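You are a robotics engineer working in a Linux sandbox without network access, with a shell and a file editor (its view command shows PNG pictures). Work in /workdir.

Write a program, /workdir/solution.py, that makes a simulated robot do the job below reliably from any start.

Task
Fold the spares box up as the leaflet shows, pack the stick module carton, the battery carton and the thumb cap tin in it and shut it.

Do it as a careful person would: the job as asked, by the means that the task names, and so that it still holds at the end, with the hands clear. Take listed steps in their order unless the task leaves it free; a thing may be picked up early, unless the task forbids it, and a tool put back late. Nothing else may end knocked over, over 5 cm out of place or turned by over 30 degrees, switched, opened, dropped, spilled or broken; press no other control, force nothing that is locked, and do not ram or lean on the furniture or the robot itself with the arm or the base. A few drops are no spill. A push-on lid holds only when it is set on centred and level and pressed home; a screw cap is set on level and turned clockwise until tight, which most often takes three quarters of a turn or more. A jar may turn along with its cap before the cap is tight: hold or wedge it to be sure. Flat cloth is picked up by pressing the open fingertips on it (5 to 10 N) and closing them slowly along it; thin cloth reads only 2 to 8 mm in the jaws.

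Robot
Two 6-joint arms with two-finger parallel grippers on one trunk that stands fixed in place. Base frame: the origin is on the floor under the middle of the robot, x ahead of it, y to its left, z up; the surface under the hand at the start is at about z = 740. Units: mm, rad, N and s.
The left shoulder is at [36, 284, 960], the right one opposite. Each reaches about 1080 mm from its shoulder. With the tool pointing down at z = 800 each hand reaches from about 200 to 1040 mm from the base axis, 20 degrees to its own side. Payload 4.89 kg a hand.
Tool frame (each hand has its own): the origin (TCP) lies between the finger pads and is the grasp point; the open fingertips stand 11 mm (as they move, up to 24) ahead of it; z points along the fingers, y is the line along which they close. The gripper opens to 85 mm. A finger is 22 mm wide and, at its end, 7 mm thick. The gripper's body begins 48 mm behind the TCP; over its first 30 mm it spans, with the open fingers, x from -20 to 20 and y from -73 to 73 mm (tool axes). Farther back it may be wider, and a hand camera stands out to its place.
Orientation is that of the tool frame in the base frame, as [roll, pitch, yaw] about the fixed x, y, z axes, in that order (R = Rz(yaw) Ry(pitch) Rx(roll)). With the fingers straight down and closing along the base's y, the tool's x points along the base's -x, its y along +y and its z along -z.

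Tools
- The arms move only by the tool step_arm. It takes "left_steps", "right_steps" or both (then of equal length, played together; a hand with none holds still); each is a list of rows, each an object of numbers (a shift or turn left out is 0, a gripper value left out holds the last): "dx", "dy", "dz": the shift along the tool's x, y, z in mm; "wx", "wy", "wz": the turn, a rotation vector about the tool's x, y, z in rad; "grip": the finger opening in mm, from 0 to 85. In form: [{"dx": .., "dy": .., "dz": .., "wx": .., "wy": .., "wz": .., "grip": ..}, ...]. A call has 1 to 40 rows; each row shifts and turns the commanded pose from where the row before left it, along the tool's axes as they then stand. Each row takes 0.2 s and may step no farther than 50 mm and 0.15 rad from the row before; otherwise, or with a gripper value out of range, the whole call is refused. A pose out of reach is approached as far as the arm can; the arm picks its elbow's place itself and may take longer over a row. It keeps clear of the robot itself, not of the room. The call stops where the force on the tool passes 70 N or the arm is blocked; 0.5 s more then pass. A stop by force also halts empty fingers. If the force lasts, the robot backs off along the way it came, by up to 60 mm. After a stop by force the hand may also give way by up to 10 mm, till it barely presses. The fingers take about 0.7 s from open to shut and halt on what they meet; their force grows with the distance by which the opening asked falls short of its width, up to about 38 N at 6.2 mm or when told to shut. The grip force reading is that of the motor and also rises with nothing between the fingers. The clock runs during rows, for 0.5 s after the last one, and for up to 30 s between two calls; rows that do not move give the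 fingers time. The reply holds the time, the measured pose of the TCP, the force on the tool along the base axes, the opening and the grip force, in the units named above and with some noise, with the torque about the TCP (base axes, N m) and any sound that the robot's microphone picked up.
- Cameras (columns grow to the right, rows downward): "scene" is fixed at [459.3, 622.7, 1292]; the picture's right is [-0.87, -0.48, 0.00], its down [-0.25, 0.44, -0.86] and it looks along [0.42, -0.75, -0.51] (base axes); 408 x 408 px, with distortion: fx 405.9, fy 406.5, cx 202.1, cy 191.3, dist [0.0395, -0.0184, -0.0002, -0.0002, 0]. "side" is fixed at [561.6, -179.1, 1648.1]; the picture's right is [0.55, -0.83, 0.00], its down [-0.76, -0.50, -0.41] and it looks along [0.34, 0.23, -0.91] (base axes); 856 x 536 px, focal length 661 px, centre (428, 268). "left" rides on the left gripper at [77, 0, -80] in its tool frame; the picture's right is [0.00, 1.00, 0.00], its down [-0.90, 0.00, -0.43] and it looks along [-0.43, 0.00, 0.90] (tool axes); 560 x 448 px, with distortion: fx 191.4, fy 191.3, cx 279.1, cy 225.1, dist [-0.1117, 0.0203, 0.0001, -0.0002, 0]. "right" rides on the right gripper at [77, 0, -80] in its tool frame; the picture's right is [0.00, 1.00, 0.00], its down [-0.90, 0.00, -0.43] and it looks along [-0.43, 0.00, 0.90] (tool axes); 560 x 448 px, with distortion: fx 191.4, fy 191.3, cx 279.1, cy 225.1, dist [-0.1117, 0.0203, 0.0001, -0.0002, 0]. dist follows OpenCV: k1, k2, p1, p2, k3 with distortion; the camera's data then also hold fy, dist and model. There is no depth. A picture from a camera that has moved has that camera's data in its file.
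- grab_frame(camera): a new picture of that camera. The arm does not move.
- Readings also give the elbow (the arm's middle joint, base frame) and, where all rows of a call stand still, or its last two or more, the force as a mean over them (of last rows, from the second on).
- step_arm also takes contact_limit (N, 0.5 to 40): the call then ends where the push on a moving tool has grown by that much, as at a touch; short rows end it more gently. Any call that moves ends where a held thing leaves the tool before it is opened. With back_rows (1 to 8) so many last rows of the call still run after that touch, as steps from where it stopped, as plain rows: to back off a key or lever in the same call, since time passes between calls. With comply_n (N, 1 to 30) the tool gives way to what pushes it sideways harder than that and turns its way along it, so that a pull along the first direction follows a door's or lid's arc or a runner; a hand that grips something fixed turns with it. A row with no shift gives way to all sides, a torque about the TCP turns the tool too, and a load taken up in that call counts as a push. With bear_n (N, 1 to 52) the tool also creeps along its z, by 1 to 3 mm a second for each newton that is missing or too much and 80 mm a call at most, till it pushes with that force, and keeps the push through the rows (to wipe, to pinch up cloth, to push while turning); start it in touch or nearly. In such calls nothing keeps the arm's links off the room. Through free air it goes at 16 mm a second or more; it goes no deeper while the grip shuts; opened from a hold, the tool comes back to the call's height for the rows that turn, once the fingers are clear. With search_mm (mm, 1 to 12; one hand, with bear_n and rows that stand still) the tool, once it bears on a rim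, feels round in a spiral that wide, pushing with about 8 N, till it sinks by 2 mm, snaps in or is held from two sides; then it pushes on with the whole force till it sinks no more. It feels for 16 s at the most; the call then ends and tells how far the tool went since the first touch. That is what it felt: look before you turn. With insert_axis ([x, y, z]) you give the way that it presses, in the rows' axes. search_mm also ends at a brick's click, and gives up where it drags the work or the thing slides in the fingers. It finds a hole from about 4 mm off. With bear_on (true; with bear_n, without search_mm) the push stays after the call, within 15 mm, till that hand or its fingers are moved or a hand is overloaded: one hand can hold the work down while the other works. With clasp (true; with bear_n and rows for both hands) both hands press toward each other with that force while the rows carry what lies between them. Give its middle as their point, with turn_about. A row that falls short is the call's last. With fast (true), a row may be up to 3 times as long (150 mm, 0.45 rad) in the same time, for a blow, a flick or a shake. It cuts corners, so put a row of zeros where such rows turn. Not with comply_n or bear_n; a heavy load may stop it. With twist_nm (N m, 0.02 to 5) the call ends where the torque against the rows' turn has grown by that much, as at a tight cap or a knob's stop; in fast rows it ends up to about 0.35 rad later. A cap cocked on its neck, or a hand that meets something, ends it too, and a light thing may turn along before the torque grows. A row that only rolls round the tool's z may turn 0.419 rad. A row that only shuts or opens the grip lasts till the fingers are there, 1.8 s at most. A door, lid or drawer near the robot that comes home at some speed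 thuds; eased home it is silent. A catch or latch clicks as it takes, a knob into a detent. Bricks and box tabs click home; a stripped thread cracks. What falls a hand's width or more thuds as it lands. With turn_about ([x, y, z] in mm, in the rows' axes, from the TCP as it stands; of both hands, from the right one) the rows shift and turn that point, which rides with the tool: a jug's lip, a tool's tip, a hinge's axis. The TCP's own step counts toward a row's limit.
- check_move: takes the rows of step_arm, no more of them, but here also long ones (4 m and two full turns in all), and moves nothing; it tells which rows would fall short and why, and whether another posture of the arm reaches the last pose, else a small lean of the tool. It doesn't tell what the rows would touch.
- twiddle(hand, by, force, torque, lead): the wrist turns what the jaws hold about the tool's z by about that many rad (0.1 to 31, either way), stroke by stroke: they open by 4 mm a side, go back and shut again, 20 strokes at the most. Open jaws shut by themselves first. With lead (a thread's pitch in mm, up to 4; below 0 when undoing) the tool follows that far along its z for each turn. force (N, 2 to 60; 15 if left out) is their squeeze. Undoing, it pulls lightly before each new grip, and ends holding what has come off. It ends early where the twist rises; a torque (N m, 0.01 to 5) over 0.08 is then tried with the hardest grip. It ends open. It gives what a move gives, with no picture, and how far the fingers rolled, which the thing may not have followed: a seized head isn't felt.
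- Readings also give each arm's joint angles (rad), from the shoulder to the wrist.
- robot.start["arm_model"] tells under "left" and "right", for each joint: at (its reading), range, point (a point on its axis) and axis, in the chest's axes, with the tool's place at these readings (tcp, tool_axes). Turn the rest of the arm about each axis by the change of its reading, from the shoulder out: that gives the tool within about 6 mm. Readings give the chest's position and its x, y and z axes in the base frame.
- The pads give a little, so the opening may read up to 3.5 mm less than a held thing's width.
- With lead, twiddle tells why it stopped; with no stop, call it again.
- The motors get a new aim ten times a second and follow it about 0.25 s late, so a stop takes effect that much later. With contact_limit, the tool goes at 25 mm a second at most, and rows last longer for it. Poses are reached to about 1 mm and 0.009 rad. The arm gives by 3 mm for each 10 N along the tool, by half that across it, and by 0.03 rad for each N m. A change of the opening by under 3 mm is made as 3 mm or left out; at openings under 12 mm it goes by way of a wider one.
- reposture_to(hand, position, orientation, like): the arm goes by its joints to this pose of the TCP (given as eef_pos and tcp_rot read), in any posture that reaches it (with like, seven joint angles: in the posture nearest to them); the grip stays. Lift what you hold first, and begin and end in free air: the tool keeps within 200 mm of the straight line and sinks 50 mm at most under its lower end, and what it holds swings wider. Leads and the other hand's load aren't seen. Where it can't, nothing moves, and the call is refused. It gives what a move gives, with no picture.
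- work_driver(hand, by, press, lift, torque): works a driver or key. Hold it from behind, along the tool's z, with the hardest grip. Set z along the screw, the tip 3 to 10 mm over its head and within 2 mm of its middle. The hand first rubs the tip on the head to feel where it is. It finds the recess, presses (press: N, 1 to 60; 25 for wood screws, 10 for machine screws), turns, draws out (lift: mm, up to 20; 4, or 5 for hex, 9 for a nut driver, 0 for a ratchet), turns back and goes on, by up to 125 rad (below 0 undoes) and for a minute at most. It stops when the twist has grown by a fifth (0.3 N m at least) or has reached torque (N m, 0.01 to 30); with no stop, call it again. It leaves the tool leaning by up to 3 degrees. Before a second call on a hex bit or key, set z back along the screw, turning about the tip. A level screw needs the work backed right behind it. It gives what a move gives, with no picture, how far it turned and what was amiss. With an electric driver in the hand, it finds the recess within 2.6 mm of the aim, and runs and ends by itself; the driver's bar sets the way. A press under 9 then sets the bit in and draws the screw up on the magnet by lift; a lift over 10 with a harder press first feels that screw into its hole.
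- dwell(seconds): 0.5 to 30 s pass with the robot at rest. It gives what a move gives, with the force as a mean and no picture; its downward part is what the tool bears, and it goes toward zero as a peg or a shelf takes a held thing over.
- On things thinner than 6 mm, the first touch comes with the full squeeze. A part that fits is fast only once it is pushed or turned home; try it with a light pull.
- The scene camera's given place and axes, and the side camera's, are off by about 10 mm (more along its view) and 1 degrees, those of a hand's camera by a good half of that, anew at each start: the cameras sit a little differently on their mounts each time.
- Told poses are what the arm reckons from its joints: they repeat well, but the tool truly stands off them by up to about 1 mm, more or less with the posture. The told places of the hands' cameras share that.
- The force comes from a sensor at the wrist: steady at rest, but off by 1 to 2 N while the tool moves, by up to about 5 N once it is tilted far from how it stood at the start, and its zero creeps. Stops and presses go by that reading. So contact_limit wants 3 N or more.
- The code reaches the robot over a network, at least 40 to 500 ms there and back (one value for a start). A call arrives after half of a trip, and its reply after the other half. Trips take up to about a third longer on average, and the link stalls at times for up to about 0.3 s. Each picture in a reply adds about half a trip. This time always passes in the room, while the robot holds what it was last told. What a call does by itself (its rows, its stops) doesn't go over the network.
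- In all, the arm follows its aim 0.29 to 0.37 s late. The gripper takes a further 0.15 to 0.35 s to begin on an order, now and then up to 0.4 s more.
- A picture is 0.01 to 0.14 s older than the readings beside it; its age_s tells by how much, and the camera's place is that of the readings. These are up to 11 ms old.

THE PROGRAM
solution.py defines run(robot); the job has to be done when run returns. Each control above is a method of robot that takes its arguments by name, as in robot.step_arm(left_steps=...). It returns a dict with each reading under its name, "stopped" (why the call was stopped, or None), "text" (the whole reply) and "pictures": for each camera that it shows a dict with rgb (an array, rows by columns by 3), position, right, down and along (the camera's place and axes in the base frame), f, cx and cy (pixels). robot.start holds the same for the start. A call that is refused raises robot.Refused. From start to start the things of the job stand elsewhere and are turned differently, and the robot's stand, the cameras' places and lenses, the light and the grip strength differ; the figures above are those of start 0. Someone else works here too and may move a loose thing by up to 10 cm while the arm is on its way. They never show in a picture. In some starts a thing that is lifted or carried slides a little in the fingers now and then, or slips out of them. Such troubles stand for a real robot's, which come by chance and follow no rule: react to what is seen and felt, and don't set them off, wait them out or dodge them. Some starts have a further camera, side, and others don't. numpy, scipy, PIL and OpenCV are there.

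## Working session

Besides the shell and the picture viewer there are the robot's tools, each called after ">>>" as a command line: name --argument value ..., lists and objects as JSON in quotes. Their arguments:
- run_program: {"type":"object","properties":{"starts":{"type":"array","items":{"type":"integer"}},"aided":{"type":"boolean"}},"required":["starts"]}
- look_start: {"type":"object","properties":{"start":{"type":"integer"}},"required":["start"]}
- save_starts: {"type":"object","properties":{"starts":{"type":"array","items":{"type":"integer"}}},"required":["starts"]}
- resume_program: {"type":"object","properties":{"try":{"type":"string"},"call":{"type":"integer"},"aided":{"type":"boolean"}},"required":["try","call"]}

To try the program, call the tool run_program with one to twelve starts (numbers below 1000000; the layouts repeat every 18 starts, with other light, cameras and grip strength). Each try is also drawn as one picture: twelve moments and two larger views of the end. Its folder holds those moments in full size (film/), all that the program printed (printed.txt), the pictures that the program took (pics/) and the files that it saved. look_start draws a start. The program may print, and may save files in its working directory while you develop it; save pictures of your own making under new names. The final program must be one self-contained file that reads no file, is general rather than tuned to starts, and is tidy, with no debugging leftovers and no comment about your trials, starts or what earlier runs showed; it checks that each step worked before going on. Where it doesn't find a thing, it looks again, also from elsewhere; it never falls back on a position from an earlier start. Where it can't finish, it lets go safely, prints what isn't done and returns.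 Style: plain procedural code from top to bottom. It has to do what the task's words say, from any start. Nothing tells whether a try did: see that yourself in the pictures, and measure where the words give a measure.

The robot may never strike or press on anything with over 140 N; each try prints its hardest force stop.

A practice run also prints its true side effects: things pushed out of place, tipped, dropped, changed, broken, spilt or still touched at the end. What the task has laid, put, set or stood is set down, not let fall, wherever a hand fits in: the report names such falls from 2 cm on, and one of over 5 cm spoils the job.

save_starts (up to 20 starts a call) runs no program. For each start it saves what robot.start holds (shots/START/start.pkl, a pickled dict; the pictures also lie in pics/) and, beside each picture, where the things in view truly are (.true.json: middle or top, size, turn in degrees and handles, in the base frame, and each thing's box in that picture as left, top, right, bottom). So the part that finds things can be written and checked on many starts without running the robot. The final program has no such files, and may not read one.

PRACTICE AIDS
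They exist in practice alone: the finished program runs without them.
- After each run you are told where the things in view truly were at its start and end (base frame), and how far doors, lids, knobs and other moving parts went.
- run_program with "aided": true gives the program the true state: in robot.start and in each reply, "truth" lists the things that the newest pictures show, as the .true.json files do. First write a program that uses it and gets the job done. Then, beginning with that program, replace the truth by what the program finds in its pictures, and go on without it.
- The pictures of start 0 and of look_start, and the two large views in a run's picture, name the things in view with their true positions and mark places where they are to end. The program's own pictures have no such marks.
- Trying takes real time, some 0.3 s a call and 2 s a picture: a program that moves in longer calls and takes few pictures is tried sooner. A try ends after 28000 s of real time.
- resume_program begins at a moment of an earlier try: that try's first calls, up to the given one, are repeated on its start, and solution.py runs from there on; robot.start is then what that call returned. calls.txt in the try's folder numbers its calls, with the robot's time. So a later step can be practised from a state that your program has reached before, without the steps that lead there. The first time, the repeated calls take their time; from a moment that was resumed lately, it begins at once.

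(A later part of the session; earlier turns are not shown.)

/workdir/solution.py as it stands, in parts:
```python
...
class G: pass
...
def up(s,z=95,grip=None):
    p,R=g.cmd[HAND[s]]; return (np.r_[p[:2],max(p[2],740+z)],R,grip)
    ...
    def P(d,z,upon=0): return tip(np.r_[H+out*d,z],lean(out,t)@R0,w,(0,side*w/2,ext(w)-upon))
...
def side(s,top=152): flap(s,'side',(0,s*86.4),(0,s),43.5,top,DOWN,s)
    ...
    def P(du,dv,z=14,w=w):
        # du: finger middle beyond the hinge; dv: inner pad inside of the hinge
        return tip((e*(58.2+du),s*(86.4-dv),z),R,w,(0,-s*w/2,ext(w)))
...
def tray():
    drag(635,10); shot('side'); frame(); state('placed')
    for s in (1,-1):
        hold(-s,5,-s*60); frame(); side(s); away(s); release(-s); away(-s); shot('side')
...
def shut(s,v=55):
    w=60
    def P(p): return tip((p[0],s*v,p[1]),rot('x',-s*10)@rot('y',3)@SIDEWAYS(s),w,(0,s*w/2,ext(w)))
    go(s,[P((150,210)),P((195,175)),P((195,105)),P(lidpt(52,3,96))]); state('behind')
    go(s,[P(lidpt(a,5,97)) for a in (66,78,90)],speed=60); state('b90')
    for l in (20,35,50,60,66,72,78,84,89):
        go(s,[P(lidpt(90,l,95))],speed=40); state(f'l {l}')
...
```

```bash
cd /workdir && mkdir -p src
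cat > src/a_head.py <<'E'
"""Folds the spares box, packs the two cartons and the tin in it and shuts it.

Box frame: the origin lies on the table under the middle of the box's floor, u points
to the lid, v to the left of u and z up. A side or a hand is +1 (left) or -1 (right).
Lengths are in mm, angles in degrees and forces in N.
"""
import re
from types import SimpleNamespace

import cv2
import numpy as np
from scipy.optimize import least_squares
from scipy.spatial.transform import Rotation

HAND = {1: "left", -1: "right"}
BOTH = (1, -1)
DOWN = np.diag([-1.0, 1.0, -1.0])

# The die-cut: hinges and edges as distances from the middle of the floor.
CARD = 2.5
SIDE_HINGE, SIDE_WIDTH = 86.4, 43.5
EAR_HINGE = 58.2
FRONT_HINGE, FRONT_HEIGHT, TOP_WIDTH, INNER_HEIGHT = -61.7, 42.9, 6.9, 41.5
BACK_HINGE, BACK_HEIGHT, LID_LENGTH = 61.8, 43.2, 112.3
WING_HINGE, WING_WIDTH = 81.7, 34.3
TUCK_HINGE, TUCK_LENGTH = 217.3, 34.7
RIM = 45.4

# What is known at present: readings, aims of the hands, table, box pose and fold angles.
S = SimpleNamespace()


def sin(deg):
    return np.sin(np.radians(deg))


def cos(deg):
    return np.cos(np.radians(deg))


def ray(deg):
    return np.array([cos(deg), sin(deg)])


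def rot(axis, deg):
    return Rotation.from_euler(axis, deg, degrees=True).as_matrix()


def wrap(deg, period=360):
    return (deg + period / 2) % period - period / 2


def box_axes():
    return rot("z", S.box[2])


def to_base(points):
    return np.r_[S.box[:2], S.table] + np.asarray(points, float) @ box_axes().T


def to_box(points):
    return (np.asarray(points, float) - np.r_[S.box[:2], S.table]) @ box_axes()


E
cat > src/b_move.py <<'E'
# ---------------------------------------------------------------- moving

def call(name, **args):
    reply = getattr(S.robot, name)(**args)
    if "left_eef_pos" in reply:
        S.now = reply
    return reply


def measured(s):
    angles = S.now[HAND[s] + "_tcp_rot"]
    return np.array(S.now[HAND[s] + "_eef_pos"], float), Rotation.from_euler("xyz", angles).as_matrix()


def opening(s):
    return S.now[HAND[s] + "_width"]


def force(s):
    """The force on the tool, in the box's axes."""
    return np.array(S.now[HAND[s] + "_ft_force"]) @ box_axes()


def reach(width):
    """How far the fingertips stand ahead of the TCP at this opening."""
    return np.sqrt(57.15 ** 2 - (width / 2 - 5.7) ** 2) - 33.5


def fingertip(width=0, x=0, pad=0, up=0):
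    """A tool point at the fingertips: x across them, on the +y or -y pad, so far up it."""
    return np.array([x, pad * width / 2, reach(width) - up])


def aim(place, axes, grip=None, point=fingertip()):
    """The waypoint that brings a tool point to a place; place and axes are the box's."""
    axes = box_axes() @ axes
    return to_base(place) - axes @ point, axes, grip


def where(s, point=fingertip()):
    position, axes = measured(s)
    return to_box(position + axes @ point)


def sideways(s):
    """Fingers down, closing along u, with the camera on the hand's own side."""
    return rot("z", -90 * s) @ DOWN


def backwards(lean):
    """Fingers down, closing along v, with the camera and the wrist toward +u."""
    return rot("y", lean) @ rot("z", 180) @ DOWN


def leaning(toward, deg):
    """The turn that moves the wrist of an upright tool toward a level direction."""
    return Rotation.from_rotvec(np.radians(deg) * np.array([-toward[1], toward[0], 0.0])).as_matrix()


def plan_rows(paths, speed, turn):
    """Rows for the hands' waypoints, played together, and the waypoint that each row heads for."""
    at = {s: S.aim[s] for s in paths}
    rows, heading = {s: [] for s in paths}, []
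    for i in range(max(len(path) for path in paths.values())):
        goal = {s: path[min(i, len(path) - 1)] for s, path in paths.items()}
        spin = {s: Rotation.from_matrix(at[s][1].T @ goal[s][1]).as_rotvec() for s in paths}
        seconds = max(max(np.linalg.norm(goal[s][0] - at[s][0]) / speed, np.linalg.norm(spin[s]) / turn)
                      for s in paths)
        count = max(1, int(np.ceil(seconds / 0.2)))
        heading += [i] * count
        for s in paths:
            position, axes = at[s]
            for _ in range(count):
                step = np.r_[(goal[s][0] - position) @ axes, spin[s]] / count
                row = dict(zip(("dx", "dy", "dz", "wx", "wy", "wz"), step.tolist()))
                if goal[s][2] is not None:
                    row["grip"] = float(goal[s][2])
                rows[s].append(row)
                axes = axes @ Rotation.from_rotvec(spin[s] / count).as_matrix()
            at[s] = goal[s][:2]
    return rows, heading


def move(paths, speed=150, turn=0.6, settle=False, **options):
    """Takes the hands through their waypoints and tells how that ended.

    It returns "done", "touched" (with contact_limit) or "lost" (a carried thing is gone).
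    With settle, the next move starts from where the hands are found to be.
    """
    rows, heading = plan_rows(paths, speed, turn)
    for first in range(0, len(heading), 40):
        steps = {HAND[s] + "_steps": rows[s][first:first + 40] for s in paths}
        reply = call("step_arm", **steps, **options)
        if not reply["stopped"]:
            continue
        S.aim = {s: measured(s) for s in BOTH}
        if "as much as was asked" in reply["stopped"]:
            return "touched"
        if "left the tool" not in reply["stopped"]:
            raise RuntimeError("a hand was stopped: " + reply["stopped"])
        if S.carried:
            return "lost"
        row = re.search(r"stopped in row (\d+)", reply["text"])
        done = heading[min(first + int(row.group(1)) - 1, len(heading) - 1)] if row else -1
        return move({s: path[min(done, len(path) - 1):] for s, path in paths.items()},
                    speed, turn, settle, **options)
    for s, path in paths.items():
        S.aim[s] = measured(s) if settle else path[-1][:2]
    return "done"


def go(s, path, **options):
    return move({s: path}, **options)


def shifted(s, step, grip=None):
    position, axes = S.aim[s]
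    return position + box_axes() @ np.array(step, float), axes, grip


def wait(s, rows=3, grip=None, **options):
    return go(s, [shifted(s, (0, 0, 0), grip)] * rows, **options)


def raised(s, height, grip=None):
    """The waypoint straight above the hand, with the TCP at least this far over the table."""
    return shifted(s, (0, 0, max(0, S.table + height - S.aim[s][0][2])), grip)


def bear_down(s, newtons):
    """Presses down from just above a surface and keeps the push until the hand moves on."""
    way = np.array([-0.2, 0, -0.98]) @ S.aim[s][1]
    wait(s, 6, bear_n=newtons, bear_on=True, insert_axis=way.tolist(), settle=True)


def lift_off(s, by=35):
    go(s, [shifted(s, (0, 0, by))] * 3, settle=True)


def step_aside(s, height=95):
    """Lifts the hand over the box's walls and takes it out to its own side."""
    above, axes, _ = raised(s, height)
    beside = above.copy()
    beside[1] = S.box[1] + s * max(s * (above[1] - S.box[1]), 160)
    go(s, [(above, axes, None), (beside, axes, None)])


def push(s, way, newtons, zero, first, most):
    """Pushes along a way in short steps until the force at rest is reached; returns that force."""
    way, step, gone = np.array(way, float), first, 0
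    while True:
        go(s, [shifted(s, way * step)] * 2, speed=20)
        gone += step
        felt = (zero - force(s)) @ way
        if felt > 0.8 * newtons or gone >= most:
            return felt
        step = float(np.clip((newtons - felt) / 2.4, 0.5, 4))


E
cat > src/d_fold.py <<'E'
# ---------------------------------------------------------------- folding

def look_from(s, u=0, grip=None):
    """Takes a hand over its own side of the box and measures the box around u."""
    go(s, [raised(s, 110), aim((u + 55, 75 * s, 125), DOWN, grip)] + [aim((u + 55, 75 * s, 125), DOWN)] * 2)
    measure_box(s)


def box_is_at(place, within=5):
    return np.abs(place[:2] - S.box[:2]).max() < within and abs(wrap(place[2] - S.box[2])) < 2


def drag_blank(place):
    """Slides the flat blank to a place under two fingertips."""
    for _ in range(7):
        if box_is_at(place):
            return
        spot = {s: np.array([20.0, 108 * s, 0]) for s in BOTH}
        move({s: [raised(s, 60), aim(spot[s] + (0, 0, 60), DOWN, 0), aim(spot[s] + (0, 0, 5), DOWN, 0)]
              for s in BOTH})
        move({s: [aim(spot[s] + (-1, 0, -3), DOWN, 0)] for s in BOTH}, speed=25)
        paths = {}
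        for s in BOTH:
            gap = np.r_[place[:2], S.table] + rot("z", place[2]) @ spot[s] - to_base(spot[s])
            gap *= 1.08 + 2.5 / max(np.linalg.norm(gap), 2.5)
            paths[s] = [(S.aim[s][0] + gap, rot("z", wrap(place[2] - S.box[2])) @ S.aim[s][1], 0)]
        move(paths, speed=30, turn=0.25)
        S.box = np.array(place, float)
        move({s: [raised(s, 50), aim((55, 130 * s, 125), DOWN, 0)] for s in BOTH})
        find_box()
    raise RuntimeError("the blank could not be slid to the table's edge")


def hold_down(s, u, v):
    """Pins a flat panel to the table with the closed fingers."""
    axes, edge = rot("x", -15 * s) @ sideways(s), fingertip(x=11)
    go(s, [raised(s, 95), aim((u, v, 75), axes, 0, edge), aim((u, v, 6), axes, 0, edge)])
    bear_down(s, 35)


def let_go_of_panel(holder):
    step_aside(-holder)
    lift_off(holder)
    step_aside(holder)


def on_flap(flap, out, z, width, lean, up=0):
    """The waypoint with the outer finger's pad at a distance out from a flap's hinge."""
    place = np.r_[flap.hinge + flap.outward * out, z]
    return aim(place, leaning(flap.outward, lean) @ flap.axes, width, fingertip(width, pad=flap.pad, up=up))


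def lift_flap(s, flap):
    """Feels for the edge of a flat flap and levers it up to 45 degrees.

    Returns the felt offset of the hinge and the felt height of the table.
    """
    def at(out, z):
        return on_flap(flap, out, z, 85, 3)

    length, pad = flap.length, fingertip(85, pad=flap.pad)
    go(s, [raised(s, 80), at(length + 6, 50)])
    for _ in range(5):
        go(s, [at(length + 6, 12)] + [at(length + 6, 3)] * 3, settle=True)
        zero = force(s)
        push(s, (0, 0, -1), 4, zero, 4, 10)
        z = where(s, pad)[2]
        go(s, [at(length + 6, z - 1.2)])
        felt = push(s, np.r_[-flap.outward, 0], 13, zero, 9, 17)
        if felt < 9:
            go(s, [shifted(s, (0, 0, 8))])
            continue
        edge = (where(s, pad)[:2] - flap.hinge) @ flap.outward
        aimed = (to_box(S.aim[s][0] + S.aim[s][1] @ pad)[:2] - flap.hinge) @ flap.outward
        offset, z = edge + 1.6 - length, z - 0.4
        radius = aimed - offset
        go(s, [at(offset + radius * cos(a), z + radius * sin(a))
               for a in (3, 6, 10, 14, 18, 23, 28, 33, 39, 45, 45)], speed=25)
        if np.linalg.norm(force(s) - zero) > 5:
            go(s, [at(offset + (length + 4) * cos(45), z + (length + 4) * sin(45)),
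                   at(offset + length + 6, z + 25)], speed=60)
            return offset, z
        go(s, [at(length + 6, z + length * sin(45))])
    return 0, 0


def flap_edge(flap, angle, radius):
    """Where a flap's outer face lies at this angle and radius: out from the hinge, and height."""
    return radius * ray(angle) + CARD / 2 * (ray(angle - 90) + (0, 1))


def stand_flap(s, flap, angle, width, lean):
    """Pushes a flap from its present angle to upright with the pad, and returns the felt offsets."""
    offsets = np.array(lift_flap(s, flap) if angle < 14 else (0, 0))

    def at(place):
        return on_flap(flap, *(offsets + place), width, lean, 9)

    start = max(12, flap_edge(flap, angle - 8, flap.length)[1])
    clear = flap.length + 10
    over = [raised(s, 80), at((clear, 60))] if angle >= 14 else []
    go(s, over + [at((clear, start + 4))] * 2 + [at((clear - 2, start))], speed=60)
    go(s, [at(flap_edge(flap, a, flap.length) - (lead, 0))
           for a, lead in ((16, 1), (24, 2.5), (32, 3), (40, 3), (50, 2), (62, 1), (75, 0), (87, 0))
           if a > angle - 10], speed=40)
    return offsets


def overfold(s, flap, angle, top):
    """Folds a flap far past upright, so that it springs back to about upright."""
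    offsets = stand_flap(s, flap, angle, 30, 15)

    def at(place):
        return on_flap(flap, *(offsets + place), 30, 15, 9)

    def face(a):
        return at(flap_edge(flap, a, flap.length - 9))

    go(s, [at(flap_edge(flap, 90, flap.length))] + [face(a) for a in np.linspace(105, top, 5)], speed=40)
    call("dwell", seconds=4)
    go(s, [face(top - 20), face(top - 45), face(top - 70),
           at((18, flap.length - 5)), at((18, flap.length + 25))], speed=80)


def crease_pair(name, u, hinge, length, top, least):
    """Overfolds the left and the right one of a pair of flaps, each held down by the other hand."""
    for s in BOTH:
        flap = SimpleNamespace(hinge=np.array([u, s * hinge]), outward=np.array([0.0, s]),
                               length=length, axes=DOWN, pad=s)
        hold_down(-s, u * 0.93 + 5, -s * (hinge - 26.5))
        look_from(s, u * 0.8)
        for attempt in range(4):
            if S.fold[name, s] >= least:
                break
            if attempt == 3:
                raise RuntimeError(f"the {HAND[s]} {name} does not stand")
            overfold(s, flap, S.fold[name, s], top + attempt)
            S.fold[name, s] = 0.56 * top
            look_from(s, u * 0.8)
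        let_go_of_panel(-s)


def fold_ear(s, end):
    """Swings an ear in and squeezes it toward its side wall; it springs back to square."""
    def at(beyond, inside, z=14, width=42):
        place = (end * (EAR_HINGE + beyond), s * (SIDE_HINGE - inside), z)
        return aim(place, DOWN, width, fingertip(width, pad=-s))

    go(s, [raised(s, 95), at(34, -34, 70), at(34, -34)])
    go(s, [at(34, 5), at(28, 20), at(16, 28), at(-5, 29), at(-30, 28)], speed=50)
    go(s, [at(-36, 27, width=32), at(-39, 25.75, width=27)], speed=25)
    call("dwell", seconds=4)
    go(s, [at(-39, 33)] * 3, speed=30)
    go(s, [at(-25, 32), at(0, 32), at(18, 30), at(18, 30, 70)], speed=60)


def fold_ears():
    for s in BOTH:
        hold_down(-s, 5, -s * 55)
        look_from(s)
        for name, end in (("front ear", -1), ("back ear", 1)):
            for attempt in range(4):
                if S.fold[name, s] >= 80:
                    break
                if attempt == 3:
                    raise RuntimeError(f"the {HAND[s]} {name} does not stay in")
                fold_ear(s, end)
                S.fold[name, s] = 88
                look_from(s)
        if s == 1:
            let_go_of_panel(-s)


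def brace(s):
    """Pins the floor with one finger while the other holds the side wall upright."""
    axes, pad = backwards(20), fingertip(76, x=11, pad=-s)
    go(s, [raised(s, 110), aim((30, 140 * s, 110), sideways(s), 76), aim((25, 103 * s, 75), axes, 76, pad)])
    go(s, [aim((25, 103 * s, 8), axes, 76, pad), aim((25, s * (SIDE_HINGE + CARD / 2), 8), axes, 76, pad)],
       speed=60)
    bear_down(s, 50)


def front_ray(angle):
    return ray(180 - angle)


def roll_front(s):
    """Raises the overhanging front panel from below and rolls it over the ears into the tray."""
    hinge = np.array([FRONT_HINGE, CARD / 2])

    def at(place, lean, x, up=0):
        axes = rot("x", -s * np.interp(lean, [0, 30], [18, 0])) @ rot("y", -lean) @ DOWN
        return aim((place[0], 22 * s, place[1]), axes, 0, (x, 7 * s, reach(0) - up))

    def on_inner(wall, roll, lean, radius):
        corner = hinge + front_ray(wall) * FRONT_HEIGHT + front_ray(wall + min(0.7 * roll, 90)) * TOP_WIDTH
        slant = max(180 - wall - roll - lean, 0)
        lift = CARD / 2 + min(22 * cos(slant), INNER_HEIGHT - radius) * sin(slant) / cos(slant)
        return at(corner + front_ray(wall + roll) * radius + front_ray(wall + roll - 90) * lift, lean, 11)

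    go(s, [raised(s, 110, 0), aim((-120, 150 * s, 90), DOWN, 0), at((-172, 70), 35, -11, 14)]
       + [at((-168, 0), 35, -11, 14)] * 3, settle=True)
    go(s, [at(hinge + front_ray(a) * r, 35, -11, 14)
           for a, r in ((0, 92), (5, 90), (15, 89), (30, 88), (45, 87), (60, 86))]
       + [at(hinge + front_ray(78) * 78, 38, -11), on_inner(84, 16, 45, 21), on_inner(89, 26, 50, 28),
          on_inner(90, 45, 52, 32)], speed=50)
    zero = force(s)
    for stage in (((62, 42), (80, 28)), ((95, 14), (110, 4)), ((125, 0), (140, -2)), ((155, -4), (170, -5))):
        go(s, [on_inner(90, roll, lean, 30) for roll, lean in stage for _ in range(2)], speed=25)
        if np.linalg.norm(force(s) - zero) > 30:
            break
    else:
        call("dwell", seconds=3)
    go(s, [shifted(s, (8, 0, 0))], speed=30)
    lift_off(s, 60)


def pinch_front(s):
    """Closes the rolled front wall between the fingers, with the tabs over their slots."""
    def at(wall, radius, lean, width, gap=0):
        place = (FRONT_HINGE, CARD / 2) + front_ray(wall) * radius + front_ray(wall - 90) * (CARD / 2 + gap)
        return aim((place[0], 45 * s, place[1]), rot("y", -lean) @ sideways(s), width, fingertip(width, pad=-s))

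    go(s, [raised(s, 110, 66), aim((-130, 90 * s, 110), sideways(s), 66), at(50, 75, 40, 66, 7),
           at(50, 16, 40, 66, 7)])
    go(s, [at(60, 14, 40, 66), at(75, 14, 40, 64), at(86, 14, 40, 58)], speed=40)
    go(s, [at(wall, 13, lean, width) for wall, lean, width
           in ((88, 36, 44), (88, 28, 37), (88, 20, 29), (90, 12, 22), (90, 6, 16), (90, 0, 12))
           for _ in range(6)], speed=40)
    go(s, [aim((-58.4, 45 * s, 11), sideways(s), 0, fingertip(9))] * 5)
    return 7 < opening(s) < 11.5


def slide_box(s, place):
    """Slides the box, which this hand pinches, to a place."""
    position, axes = S.aim[s]
    arm, path = to_box(position), []
    change = np.r_[place[:2] - S.box[:2], wrap(place[2] - S.box[2])]
    for part in np.linspace(0, 1, 2 + int(abs(change[2]) / 15))[1:]:
        x, y, yaw = S.box + part * change
        path.append((np.r_[x, y, S.table] + rot("z", yaw) @ arm, rot("z", part * change[2]) @ axes, None))
    go(s, path + path[-1:] * 2, speed=60, turn=0.4)
    S.box = S.box + change


def press_tabs_home(s):
    """Presses the wall top until the tabs click in, while the other hand lets go of the wall."""
    axes, edge = rot("x", -15 * s) @ sideways(s), fingertip(x=11)
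    go(s, [raised(s, 110, 0), aim((-57, 52 * s, 85), axes, 0, edge), aim((-57, 52 * s, 52), axes, 0, edge)])
    bear_down(s, 30)
    wait(-s, 5, 30)
    bear_down(s, 46)
    call("dwell", seconds=2)
    home = where(s, edge)[2] < RIM + 1.2
    lift_off(-s, 60)
    lift_off(s, 30)
    step_aside(-s, 110)
    step_aside(s, 110)
    return home


def lock_front(work):
    """Rolls the front wall over the ears and clicks its tabs into the floor."""
    for attempt in range(3):
        if attempt:
            hold_down(1, 5, 55)
            look_from(-1)
        brace(-1)
        lift_off(1)
        step_aside(1)
        if S.fold["front", 0] < 25:
            roll_front(1)
        pinched = pinch_front(1)
        if not pinched:
            wait(1, 5, 66)
            go(1, [shifted(1, (-25, 0, 10)), shifted(1, (-45, 0, 70))], speed=60)
            step_aside(1, 110)
        lift_off(-1, 60)
        step_aside(-1)
        if pinched:
            slide_box(1, work + (52, 0, 0))
            pinched = press_tabs_home(-1)
        S.fold.update(LOCKED if pinched else ROLLED)
        look_from(-1)
        if pinched and S.fold["front", 0] > 80:
            return
        carry_box(-1, work)
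    raise RuntimeError("the front wall's tabs are not locked")


def grip_side(s):
    """Pinches the top of a side wall."""
    place = np.array([-15, SIDE_HINGE * s, 29])
    go(s, [raised(s, 110, 24), aim(place + (0, 0, 50), DOWN, 24), aim(place, DOWN, 24)])
    wait(s, 4, 0)


def free_side(s):
    wait(s, 3, 24)
    go(s, [raised(s, 110)])


def carry_box(s, place):
    """Slides the tray to a place by a side wall."""
    for _ in range(4):
        grip_side(s)
        slide_box(s, place)
        free_side(s)
        look_at_tray(s)
        if box_is_at(place, 8):
            return
    raise RuntimeError("the box could not be slid to its place")


def look_at_tray(s):
    go(s, [raised(s, 110)] + [aim((20, 60 * s, 135), DOWN)] * 3)
    measure_box(s)


def on_lid(back, lid, radius, above=CARD / 2):
    """The place (u, z) on the lid's outer face at these fold angles."""
    return (BACK_HINGE, CARD / 2) + BACK_HEIGHT * ray(back) + radius * ray(back + lid) + above * ray(back + lid - 90)


def raise_back():
    """Creases the lid flap, pinches it and swings the lid and the back wall up by it.

    The flap is folded no farther than square: its spring is what holds the lid shut.
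    """
    flap = SimpleNamespace(hinge=np.array([TUCK_HINGE, 30]), outward=np.array([1.0, 0]),
                           length=TUCK_LENGTH, axes=sideways(1), pad=1)

    def at(angle, width, back_off=0, ahead=0):
        lean = 0.85 * angle
        place = on_lid(angle, 0, LID_LENGTH + 0.15 * min(angle, 10), 0) + (18 + back_off) * ray(lean + 90)
        axes = rot("y", -lean) @ rot("x", -min(angle / 2, 10)) @ sideways(1)
        return aim((place[0] + ahead, 30, place[1]), axes, width, fingertip(width))

    for _ in range(3):
        hold_down(-1, 135, -50)
        look_from(1, 140)
        stand_flap(1, flap, S.fold["flap", 0], 60, 3)
        go(1, [at(0, 40, ahead=-15), at(0, 20, ahead=-6), at(0, 12, ahead=-2)], speed=25)
        go(1, [at(0, 0)] * 4)
        lift_off(-1)
        step_aside(-1)
        if opening(1) > 1.2:
            grip_side(-1)
            go(1, [at(a, 0) for a in (10, 25, 40, 55, 70, 82, 91, 98)], speed=60)
            call("dwell", seconds=4)
            go(1, [at(a, 0) for a in (85, 72, 60)], speed=80)
            wait(1, 2, 45)
            go(1, [at(60, 45, 50)])
            S.fold.update({("back", 0): 45, ("flap", 0): 50})
        step_aside(1, 210)
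        free_side(-1)
        look_at_tray(-1)
        if S.fold["back", 0] > 30:
            return
    raise RuntimeError("the back wall is not raised")


def shut_lid():
    """Swings the lid down with the left hand while the right one steers its flap in."""
    lean, near = 28, fingertip(x=-11)

    def behind(place):
        return aim((place[0], 0, place[1]), backwards(lean), 0, near)

    def on_top(ajar, radius, back=87, tilt=lean):
        place = on_lid(back, 180 - back - ajar, radius, CARD / 2 + 11 * abs(sin(ajar - tilt)))
        return aim((place[0], 0, place[1]), backwards(tilt), 0)

    def in_front(u, z, tilt=0, point=near):
        return aim((u, 0, z), rot("y", -tilt) @ DOWN, 0, point)

    # The right hand holds the box by the outer edge of the wall top.
    sole = fingertip(x=-4)
    go(-1, [raised(-1, 110, 0), in_front(-90, 85, 30, sole), in_front(-64, RIM + 3.6, 30, sole)])
    go(-1, [in_front(-61.8, RIM - 6.4, 30, sole)] * 3, speed=25)

    # The left hand swings the back wall upright and the lid over, wings first.
    back, lid = S.fold["back", 0], S.fold["lid", 0]
    start = on_lid(back, lid, 96, 16)
    go(1, [raised(1, 210), behind((start[0] + 25, 190)), behind(start + (15, 35)), behind(start)])
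    go(1, [behind(on_lid(a, max(lid, 5), 99)) for a in (48, 62, 75, 88) if a > back], speed=60)
    go(1, [behind(on_lid(89, a, r)) for a, r in ((12, 96), (25, 88), (35, 80), (46, 72)) if a > lid]
       + [on_top(34, 64), on_top(27, 60), on_top(21, 58)], speed=40)
    call("dwell", seconds=3)

    # The right hand pushes the flap's edge in behind the wall and guides it down.
    go(-1, [in_front(-63, RIM + 5.6, 30), in_front(-72, RIM + 4.6, 22), in_front(-80, RIM + 2.1)], speed=40)
    steps = ((-76, 20), (-70, 19), (-64, 20), (-57, 22), (-50, 23), (-50, 23))
    move({1: [on_top(ajar, 58, 86) for _, ajar in steps], -1: [in_front(u, RIM + 2.1) for u, _ in steps]}, speed=15)
    zero = force(1)
    go(1, [on_top(ajar, 55, 86) for ajar in (17, 12, 7, 7)], speed=15)
    entered = (force(1) - zero)[2] < 8
    if entered:
        go(-1, [in_front(-62, RIM + 4.6), in_front(-95, 70, 15)], speed=40)
        go(1, [shifted(1, (0, 0, 20))], speed=30)
        go(1, [on_top(20, 85, tilt=5)])
        go(1, [on_top(-1.2, 85, tilt=5)] * 2, speed=20)
        call("dwell", seconds=4)
        go(1, [shifted(1, (0, 0, 15))], speed=20)
        S.fold.update(SHUT)
    else:
        go(1, [on_top(24, 58)], speed=20)
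        go(-1, [in_front(-80, RIM + 2.1), in_front(-72, RIM + 4.6, 22), in_front(-64, RIM + 3.6, 30, sole),
                in_front(-61.8, RIM - 6.4, 30, sole)], speed=40)
        go(1, [on_top(34, 64), behind(on_lid(85, 46, 80)), behind(on_lid(45, 40, 99))], speed=60)
        S.fold.update({("back", 0): 50, ("lid", 0): 45})
        lift_off(-1, 30)
    go(1, [shifted(1, (50, 0, 40)), aim((190, 0, 170), backwards(10), 0)])


E
cat > src/dev_truth.py <<'E'
# ---- dev: logging + truth
import pickle, time
np.set_printoptions(suppress=True)
LOG=open('log.txt','w')
def log(*a): LOG.write(' '.join(map(str,a))+'\n'); LOG.flush()
D=SimpleNamespace(T={},seen=[],n=0,recs=[])
KEY={'left side':('side',1),'right side':('side',-1),'left front ear':('front ear',1),'right front ear':('front ear',-1),'left back ear':('back ear',1),'right back ear':('back ear',-1),'front wall':('front',0),'wall top':('top',0),'inner wall':('inner',0),'back wall':('back',0),'lid':('lid',0),'left lid wing':('wing',1),'right lid wing':('wing',-1),'lid flap':('flap',0)}
SH={'left side':'Ls','right side':'Rs','left front ear':'Lfe','right front ear':'Rfe','left back ear':'Lbe','right back ear':'Rbe','front wall':'fw','wall top':'wt','inner wall':'iw','back wall':'bw','lid':'lid','left lid wing':'Lw','right lid wing':'Rw','lid flap':'tk'}
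PIV={'spares box':(0,0),'front wall':(-61.7,0),'back wall':(61.8,0),'left side':(0,86.4),'right side':(0,-86.4)}
def note(r):
    if 'truth' not in r: return
    for t in r['truth']: D.T[t['name'].replace('spares box ','')]=t
    D.seen=[t['name'].replace('spares box ','') for t in r['truth']]
def true_box():
    b=D.T['spares box']; A=[];Q=[]
    for n,p in PIV.items():
        if n in D.seen: A.append(p); Q.append(D.T[n].get('pivot',D.T[n]['centre'])[:2])
    if not A: A=[(0,0)]; Q=[b['centre'][:2]]
    A=np.array(A,float);Q=np.array(Q,float); a=A-A.mean(0); q=Q-Q.mean(0); y0=b['yaw']+90
    y=np.degrees(np.arctan2((a[:,0]*q[:,1]-a[:,1]*q[:,0]).sum(),(a*q).sum())) if len(A)>2 else y0
    y=y0+float(np.clip(wrap(y-y0),-.5,.5))
    return np.r_[Q.mean(0)-rot('z',y)[:2,:2]@A.mean(0),wrap(y)]
def true_fold(): return {KEY[n]:D.T[n]['now'] for n in KEY if n in D.seen}
def state(tag=''):
    o=f"[{D.n}] {tag} t={S.now['t']:.0f}"
    if D.T:
        o+=f" box={true_box().round(1).tolist()}/{D.T['spares box']['tilt']} "+' '.join(f"{SH[n]}={D.T[n]['now']:.0f}" for n in SH if n in D.seen and abs(D.T[n]['now'])>0.6)
    if hasattr(S,'box'):
        for s in BOTH: o+=f" |{HAND[s][0]} {where(s,np.zeros(3)).round().astype(int).tolist()} F{force(s).round().astype(int).tolist()} w{opening(s):.1f}"
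    log(o.replace(', ',','))
_call=call
def call(name,**kw):
    r=_call(name,**kw); D.n+=1; note(r)
    if name=='check_move' or name=='grab_frame': return r
    if r['stopped'] and 'as much as was asked' in r['stopped']: return r
    for l in r['text'].split('\n'):
        if not l.startswith(('t:','left_','right_','chest','left joints allow','right joints allow','stops so far')): log(f'   [{D.n}] >',l[:170])
    return r
def balls(p,R,w):
    e=reach(w); k=64+9*w/85; Q=[]
    for y in (-1,1):
        Q+=[(x,y*(w/2+3),e-z,5) for x in (-7,7) for z in (4,14,24,34)]
        Q+=[(0,y*(w/2+14),e-46,14),(0,y*((w/2+14+k-14)/2),(e-46-58)/2,15),(0,y*(k-13),-60,15),(0,y*(k-25),-78,18),(0,y*22,-62,21)]
    Q+=[(0,0,z,r) for z,r in ((-88,38),(-110,45),(-135,45),(-165,43),(-195,43),(-225,47),(-255,47),(-275,45))]
    Q+=[(82,0,-90,24),(60,0,-108,14)]
    Q=np.array(Q,float); return p+Q[:,:3]@R.T,Q[:,3]
_plan=plan_rows
def plan_rows(paths,speed,turn):
    rows,heading=_plan(paths,speed,turn); at={s:[S.aim[s][0].copy(),S.aim[s][1].copy(),opening(s)] for s in BOTH}; m=1e9
    for i in range(len(heading)):
        for s in paths:
            r=rows[s][i]; at[s][0]=at[s][0]+at[s][1]@[r['dx'],r['dy'],r['dz']]; at[s][1]=at[s][1]@Rotation.from_rotvec([r['wx'],r['wy'],r['wz']]).as_matrix(); at[s][2]=r.get('grip',at[s][2])
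        (P,a),(Q,b)=balls(*at[1]),balls(*at[-1]); m=min(m,(np.linalg.norm(P[:,None]-Q[None],axis=2)-a[:,None]-b[None]).min())
    if m<6: log(f'   [{D.n+1}] ! hand gap',round(m,1))
    return rows,heading
def record(s,pic,tag):
    rec=dict(n=D.n,s=s,tag=tag,pic={k:v for k,v in pic.items()},tool={k:measured(k) for k in BOTH},width={k:opening(k) for k in BOTH},
        prior=(getattr(S,'box',np.zeros(3)).copy(),dict(getattr(S,'fold',{}))))
    if D.T: rec.update(box=true_box(),fold=true_fold(),allfold={KEY[n]:D.T[n]['now'] for n in KEY if n in D.T},T={k:D.T[k] for k in D.T if 'carton' in k or 'tin' in k})
    pickle.dump(rec,open(f'look_{D.n:04d}.pkl','wb'))
def traced(*names):
    for n in names:
        def mk(f,n):
            def w(*a,**k):
                r=f(*a,**k); state(n+str([x for x in a if isinstance(x,(int,str))])+('' if r is None else '->'+str(r)[:40].replace('\n',' '))); return r
            return w
        if n in globals(): globals()[n]=mk(globals()[n],n)
E
cat > src/dev_cheat.py <<'E'
LOCKED={('front',0):90,('top',0):90,('inner',0):90}
ROLLED={('front',0):52,('top',0):42,('inner',0):65}
SHUT={('back',0):87,('lid',0):93,('flap',0):86}
def measure_box(s):
    pic=call('grab_frame',camera=HAND[s])['pictures'][HAND[s]]; record(s,pic,'m')
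    S.box=true_box(); S.fold.update(true_fold())
def find_box():
    for s in BOTH: measure_box(s)
def start(robot):
    S.robot=robot; S.now=robot.start; S.aim={s:measured(s) for s in BOTH}; S.table=740.; S.carried=None; note(robot.start)
    S.fold={k:0. for k in KEY.values()}; S.box=true_box(); S.fold.update(true_fold())
def calib_views():
    move({s:[(np.array([620,S.box[1]+s*270,930.]),DOWN,0)] for s in BOTH})
    for s in BOTH:
        for yaw in (0,-75,75):
            axes=rot('z',yaw)@DOWN; c=to_base((25,0,0))+[0,0,175]-axes@[50,0,0]
            go(s,[(c,axes,0)]*3); measure_box(s)
        go(s,[(np.array([620,S.box[1]+s*270,930.]),DOWN,0)])
traced('measure_box','roll_front','pinch_front','press_tabs_home','brace','slide_box','shut_lid','lift_flap','grip_side')
def run(robot):
    start(robot); calib_views()
    work=np.array([635,np.clip(S.box[1],-20,70),0.])
    drag_blank(work)
    crease_pair('side',0,SIDE_HINGE,SIDE_WIDTH,152,78)
    fold_ears(); lock_front(work); carry_box(-1,work); step_aside(-1)
    crease_pair('wing',172,WING_HINGE,WING_WIDTH,160,85)
    raise_back(); look_at_tray(-1)
    go(1,[(np.array([740,S.box[1]+280,950.]),sideways(1),0)])
    carry_box(-1,np.array([712,work[1]-10,90.])); shut_lid(); look_at_tray(-1); state('end')
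E
cat > mk <<'E'
#!/bin/bash
cd /workdir/src; out=""; for f in "$@"; do out="$out $f.py"; done; cat $out > ../solution.py; python3 -m py_compile ../solution.py
E
chmod +x mk; ./mk a_head b_move d_fold dev_truth dev_cheat; cat L
```

```text
#!/bin/bash
cat $(ls -d /workdir/runs/* | tail -1)/log.txt
```

>>> run_program --starts '[2]' --aided true

```text
start 2: the program crashed; ended at 456 s after 210 calls; force stops 1, the hardest at 70 N; side effects: none; picture: runs/046_start2/film.png
truly, at the start (base frame, mm): spares box middle [746.0, 30.0, 741.0], turned -118.0 degrees; stick module carton middle [922.0, 202.0, 750.0], turned -79.0 degrees; spares box inside top [748.0, 29.0, 743.0], turned -118.0 degrees; battery carton middle [1002.0, 161.0, 749.0], turned -62.0 degrees; thumb cap tin middle [1005.0, -153.0, 750.0], turned -72.0 degrees; spares box right back ear middle [769.0, -104.0, 741.0], turned to 0.0 degrees (shut 90.0, open 0.0); spares box right side middle [696.0, -66.0, 741.0], turned to 0.0 degrees (shut 90.0, open 0.0); spares box right lid wing middle [846.0, -133.0, 741.0], turned to 0.0 degrees (shut 90.0, open 0.0); polishing cloth middle [883.0, -466.0, 762.0], its own corners [[820.0, -409.0, 746.0], [797.0, -496.0, 743.0], [939.0, -435.0, 745.0], [926.0, -403.0, 748.0]], 26% lying open; spares box right front ear middle [620.0, -26.0, 741.0], turned to -0.0 degrees (shut 90.0, open 0.0); spares box left front ear middle [721.0, 165.0, 741.0], turned to -0.0 degrees (shut 90.0, open 0.0); spares box inner wall middle [629.0, 91.0, 741.0], turned to -0.0 degrees (shut 90.0, open 0.0); spares box wall top middle [650.0, 80.0, 741.0], turned to -0.0 degrees (shut 90.0, open 0.0); blue lead middle [808.0, 414.0, 742.0];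 spares box front wall middle [672.0, 68.0, 741.0], turned to -0.0 degrees (shut 90.0, open 0.0); spares box back wall middle [820.0, -9.0, 741.0], turned to -0.0 degrees (shut 90.0, open 0.0)
truly, at the end (base frame, mm): spares box middle [635.0, 32.0, 741.0], turned -91.0 degrees; stick module carton middle [922.0, 202.0, 750.0], turned -79.0 degrees; spares box inside top [637.0, 32.0, 743.0], turned -91.0 degrees; battery carton middle [1002.0, 161.0, 749.0], turned -62.0 degrees; thumb cap tin middle [1005.0, -153.0, 750.0], turned -72.0 degrees; spares box right back ear middle [694.0, -31.0, 763.0], turned to 87.5 degrees (shut 90.0, open 0.0); spares box right side middle [634.0, -54.0, 763.0], turned to 90.7 degrees (shut 90.0, open 0.0); spares box right lid wing middle [798.0, -68.0, 742.0], turned to -0.0 degrees (shut 90.0, open 0.0); spares box left front ear middle [577.0, 92.0, 763.0], turned to 88.3 degrees (shut 90.0, open 0.0); spares box back wall middle [718.0, 31.0, 742.0], turned to 0.1 degrees (shut 90.0, open 0.0); spares box right front ear middle [576.0, -27.0, 763.0], turned to 89.2 degrees (shut 90.0, open 0.0); spares box left side middle [636.0, 118.0, 763.0], turned to 90.4 degrees (shut 90.0, open 0.0); spares box inner wall middle [553.0, 33.0, 796.0], turned to 57.6 degrees (shut 90.0, open 0.0); spares box lid middle [796.0, 30.0, 742.0], turned to -0.1 degrees (shut 90.0, open 0.0); spares box wall top middle [542.0, 33.0, 776.0], turned to 21.7 degrees (shut 90.0, open 0.0); spares box front wall middle [558.0, 33.0, 757.0], turned to 46.2 degrees (shut 90.0, open 0.0)
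truly, parts that move: spares box right back ear turns from 90 (shut) to 0 (open) degrees: 0 at the start, -68.3 to 150.8 on the way, 87.5 at the end; spares box right side turns from 90 (shut) to 0 (open) degrees: 0 at the start, -0.1 to 157.6 on the way, 90.7 at the end; spares box right lid wing turns from 90 (shut) to 0 (open) degrees: 0 at the start, 0 to 0 on the way, -0 at the end; spares box right front ear turns from 90 (shut) to 0 (open) degrees: -0 at the start, -68.4 to 153.6 on the way, 89.2 at the end; spares box left front ear turns from 90 (shut) to 0 (open) degrees: -0 at the start, -69.1 to 154.4 on the way, 88.3 at the end; spares box inner wall turns from 90 (shut) to 0 (open) degrees: -0 at the start, -0 to 109.4 on the way, 57.6 at the end; spares box wall top turns from 90 (shut) to 0 (open) degrees: -0 at the start, -0 to 75.5 on the way, 21.7 at the end; spares box front wall turns from 90 (shut) to 0 (open) degrees: -0 at the start, -1.8 to 91.2 on the way, 46.2 at the end
Traceback (most recent call last):
  File "solution.py", line 730, in run
    fold_ears(); lock_front(work); carry_box(-1,work); step_aside(-1)
                 ~~~~~~~~~~^^^^^^
  File "solution.py", line 510, in lock_front
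    carry_box(-1, work)
    ~~~~~~~~~^^^^^^^^^^
  File "solution.py", line 529, in carry_box
    grip_side(s)
    ~~~~~~~~~^^^
  File "solution.py", line 703, in w
    r=f(*a,**k); state(n+str([x for x in a if isinstance(x,(int,str))])+('' if r is None else '->'+str(r)[:40].replace('\n',' '))); return r
  File "solution.py", line 517, in grip_side
    go(s, [raised(s, 110, 24), aim(place + (0, 0, 50), DOWN, 24), aim(place, DOWN, 24)])
    ~~^^^^^^^^^^^^^^^^^^^^^^^^^^^^^^^^^^^^^^^^^^^^^^^^^^^^^^^^^^^^^^^^^^^^^^^^^^^^^^^^^^
  File "solution.py", line 177, in go
    return move({s: path}, **options)
  File "solution.py", line 164, in move
    raise RuntimeError("a hand was stopped: " + reply["stopped"])
RuntimeError: a hand was stopped: stopped in row 6 (right hand): the force on the tool passed its limit at 70 N (the readings are from after the stop); the commanded pose is now the measured one
```

```bash
cd /workdir; ./L | sed 's/ |l .*//' | cut -c1-200
```

```text
[3] measure_box[1] t=5 box=[746.2,29.6,-27.6]/0 
[5] measure_box[1] t=9 box=[746.2,29.6,-27.6]/0 
[7] measure_box[1] t=14 box=[746.2,29.6,-27.6]/0 
[10] measure_box[-1] t=20 box=[746.2,29.6,-27.6]/0 
[12] measure_box[-1] t=24 box=[746.2,29.6,-27.6]/0 
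[14] measure_box[-1] t=29 box=[746.2,29.6,-27.6]/0 
[20] measure_box[1] t=45 box=[649.8,33.0,-9.6]/0 
[21] measure_box[-1] t=45 box=[649.8,33.0,-9.6]/0 
[26] measure_box[1] t=52 box=[642.6,30.8,-3.7]/0 
[27] measure_box[-1] t=52 box=[642.6,30.8,-3.7]/0 
[32] measure_box[1] t=58 box=[639.6,30.4,-2.3]/0 
[33] measure_box[-1] t=58 box=[639.6,30.4,-2.3]/0 
[38] measure_box[1] t=64 box=[637.4,30.2,-1.0]/0 
[39] measure_box[-1] t=64 box=[637.4,30.2,-1.0]/0 
[43] measure_box[1] t=72 box=[637.4,30.2,-1.0]/0 
[51] lift_flap[1]->(np.float64(-0.033762569854438595),np.f t=84 box=[637.4,29.4,-1.1]/0 Ls=16
[58] measure_box[1] t=100 box=[637.8,28.8,-1.2]/0 Ls=90 Lbe=-36
[65] measure_box[-1] t=116 box=[637.0,29.4,-1.3]/0 Ls=90 Lfe=-36 Lbe=-36
[74] lift_flap[-1]->(np.float64(0.45081284915307407),np.flo t=129 box=[637.4,30.4,-1.5]/0 Ls=90 Rs=15 Lfe=-36 Lbe=-36
[81] measure_box[-1] t=145 box=[638.0,30.6,-1.3]/0 Ls=90 Rs=90 Lfe=-36 Lbe=-36 Rbe=-35
[88] measure_box[1] t=162 box=[637.2,30.6,-1.3]/0 Ls=90 Rs=90 Rfe=-35 Lbe=-36 Rbe=-35
[96] measure_box[1] t=180 box=[637.0,30.6,-1.3]/0 Ls=84 Rs=90 Lfe=90 Rfe=-35 Lbe=-36 Rbe=-35 fw=-2
[104] measure_box[1] t=197 box=[637.2,30.6,-1.3]/0 Ls=82 Rs=90 Lfe=90 Rfe=-35 Lbe=88 Rbe=-35 fw=-2
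[111] measure_box[-1] t=214 box=[636.8,30.4,-1.3]/0 Ls=82 Rs=90 Lfe=90 Lbe=88 Rbe=-35 fw=-2
[119] measure_box[-1] t=232 box=[636.8,30.4,-1.3]/0 Ls=82 Rs=84 Lfe=90 Rfe=89 Lbe=88 Rbe=-35 fw=-2
[127] measure_box[-1] t=250 box=[637.2,29.6,-1.3]/0 Ls=82 Rs=82 Lfe=90 Rfe=89 Lbe=88 Rbe=88 fw=-2
[130] brace[-1] t=261 box=[637.2,29.6,-1.3]/0 Ls=82 Rs=91 Lfe=90 Rfe=89 Lbe=88 Rbe=88 fw=-2
[141] roll_front[1] t=290 box=[637.8,29.4,-1.3]/0 Ls=88 Rs=92 Lfe=88 Rfe=90 Lbe=88 Rbe=88 fw=51 wt=43 iw=51
[145] pinch_front[1]->False t=308 box=[637.4,29.2,-1.0]/0 Ls=92 Rs=92 Lfe=99 Rfe=90 Lbe=88 Rbe=88 fw=72 wt=14 iw=109 bw=1
   [149] > stopped in row 3 (right hand): the held thing left the tool; the commanded pose is now the measured one
[153] measure_box[-1] t=326 box=[635.4,30.4,-1.1]/0 Ls=91 Rs=91 Lfe=90 Rfe=89 Lbe=88 Rbe=88 fw=46 wt=26 iw=58
[155] grip_side[-1] t=331 box=[635.8,30.6,-1.3]/0 Ls=91 Rs=90 Lfe=90 Rfe=89 Lbe=88 Rbe=88 fw=46 wt=26 iw=58
[156] slide_box[-1] t=332 box=[635.6,30.4,-0.4]/0 Ls=91 Rs=90 Lfe=90 Rfe=89 Lbe=88 Rbe=88 fw=46 wt=26 iw=58
[160] measure_box[-1] t=337 box=[635.2,29.8,0.0]/0 Ls=91 Rs=90 Lfe=90 Rfe=89 Lbe=88 Rbe=88 fw=46 wt=26 iw=58
[164] measure_box[-1] t=345 box=[635.2,29.8,0.0]/0 Ls=91 Rs=90 Lfe=90 Rfe=89 Lbe=88 Rbe=88 fw=46 wt=26 iw=58
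[167] brace[-1] t=356 box=[635.4,29.2,0.2]/0 Ls=91 Rs=92 Lfe=90 Rfe=89 Lbe=87 Rbe=88 fw=46 wt=26 iw=58
[173] pinch_front[1]->False t=376 box=[636.4,29.4,-0.4]/1 Ls=91 Rs=92 Lfe=90 Rfe=89 Lbe=87 Rbe=88 fw=64 wt=22 iw=101 bw=1
   [177] > stopped in row 3 (right hand): the held thing left the tool; the commanded pose is now the measured one
[181] measure_box[-1] t=393 box=[634.6,33.6,-0.5]/0 Ls=90 Rs=91 Lfe=89 Rfe=89 Lbe=87 Rbe=88 fw=46 wt=22 iw=57
[183] grip_side[-1] t=398 box=[634.6,33.4,-0.5]/0 Ls=90 Rs=90 Lfe=89 Rfe=89 Lbe=87 Rbe=88 fw=46 wt=22 iw=57
[184] slide_box[-1] t=399 box=[635.2,29.2,-0.0]/0 Ls=90 Rs=90 Lfe=89 Rfe=89 Lbe=87 Rbe=88 fw=46 wt=22 iw=57
[188] measure_box[-1] t=404 box=[635.2,29.2,-0.0]/0 Ls=90 Rs=90 Lfe=89 Rfe=89 Lbe=87 Rbe=88 fw=46 wt=22 iw=57
[192] measure_box[-1] t=411 box=[635.2,29.2,-0.0]/0 Ls=90 Rs=90 Lfe=89 Rfe=89 Lbe=87 Rbe=88 fw=46 wt=22 iw=57
[195] brace[-1] t=422 box=[635.4,29.2,-0.2]/0 Ls=90 Rs=92 Lfe=89 Rfe=89 Lbe=87 Rbe=88 fw=46 wt=22 iw=57
[201] pinch_front[1]->False t=442 box=[636.6,28.8,-0.5]/1 Ls=90 Rs=92 Lfe=88 Rfe=89 Lbe=87 Rbe=88 fw=65 wt=21 iw=102 bw=1
   [205] > stopped in row 3 (right hand): the held thing left the tool; the commanded pose is now the measured one
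   [208] > right hand out of reach, approached as far as the arm can: row 3 (row 3: joint 6 at its end (1 is at the shoulder); short by 2.0 mm and 0.087 rad)
[209] measure_box[-1] t=453 box=[635.0,31.6,-0.6]/0 Ls=90 Rs=91 Lfe=88 Rfe=89 Lbe=87 Rbe=88 fw=46 wt=22 iw=58
   [210] > stopped in row 6 (right hand): the force on the tool passed its limit at 70 N (the readings are from after the stop); the commanded pose is now the measured one
```

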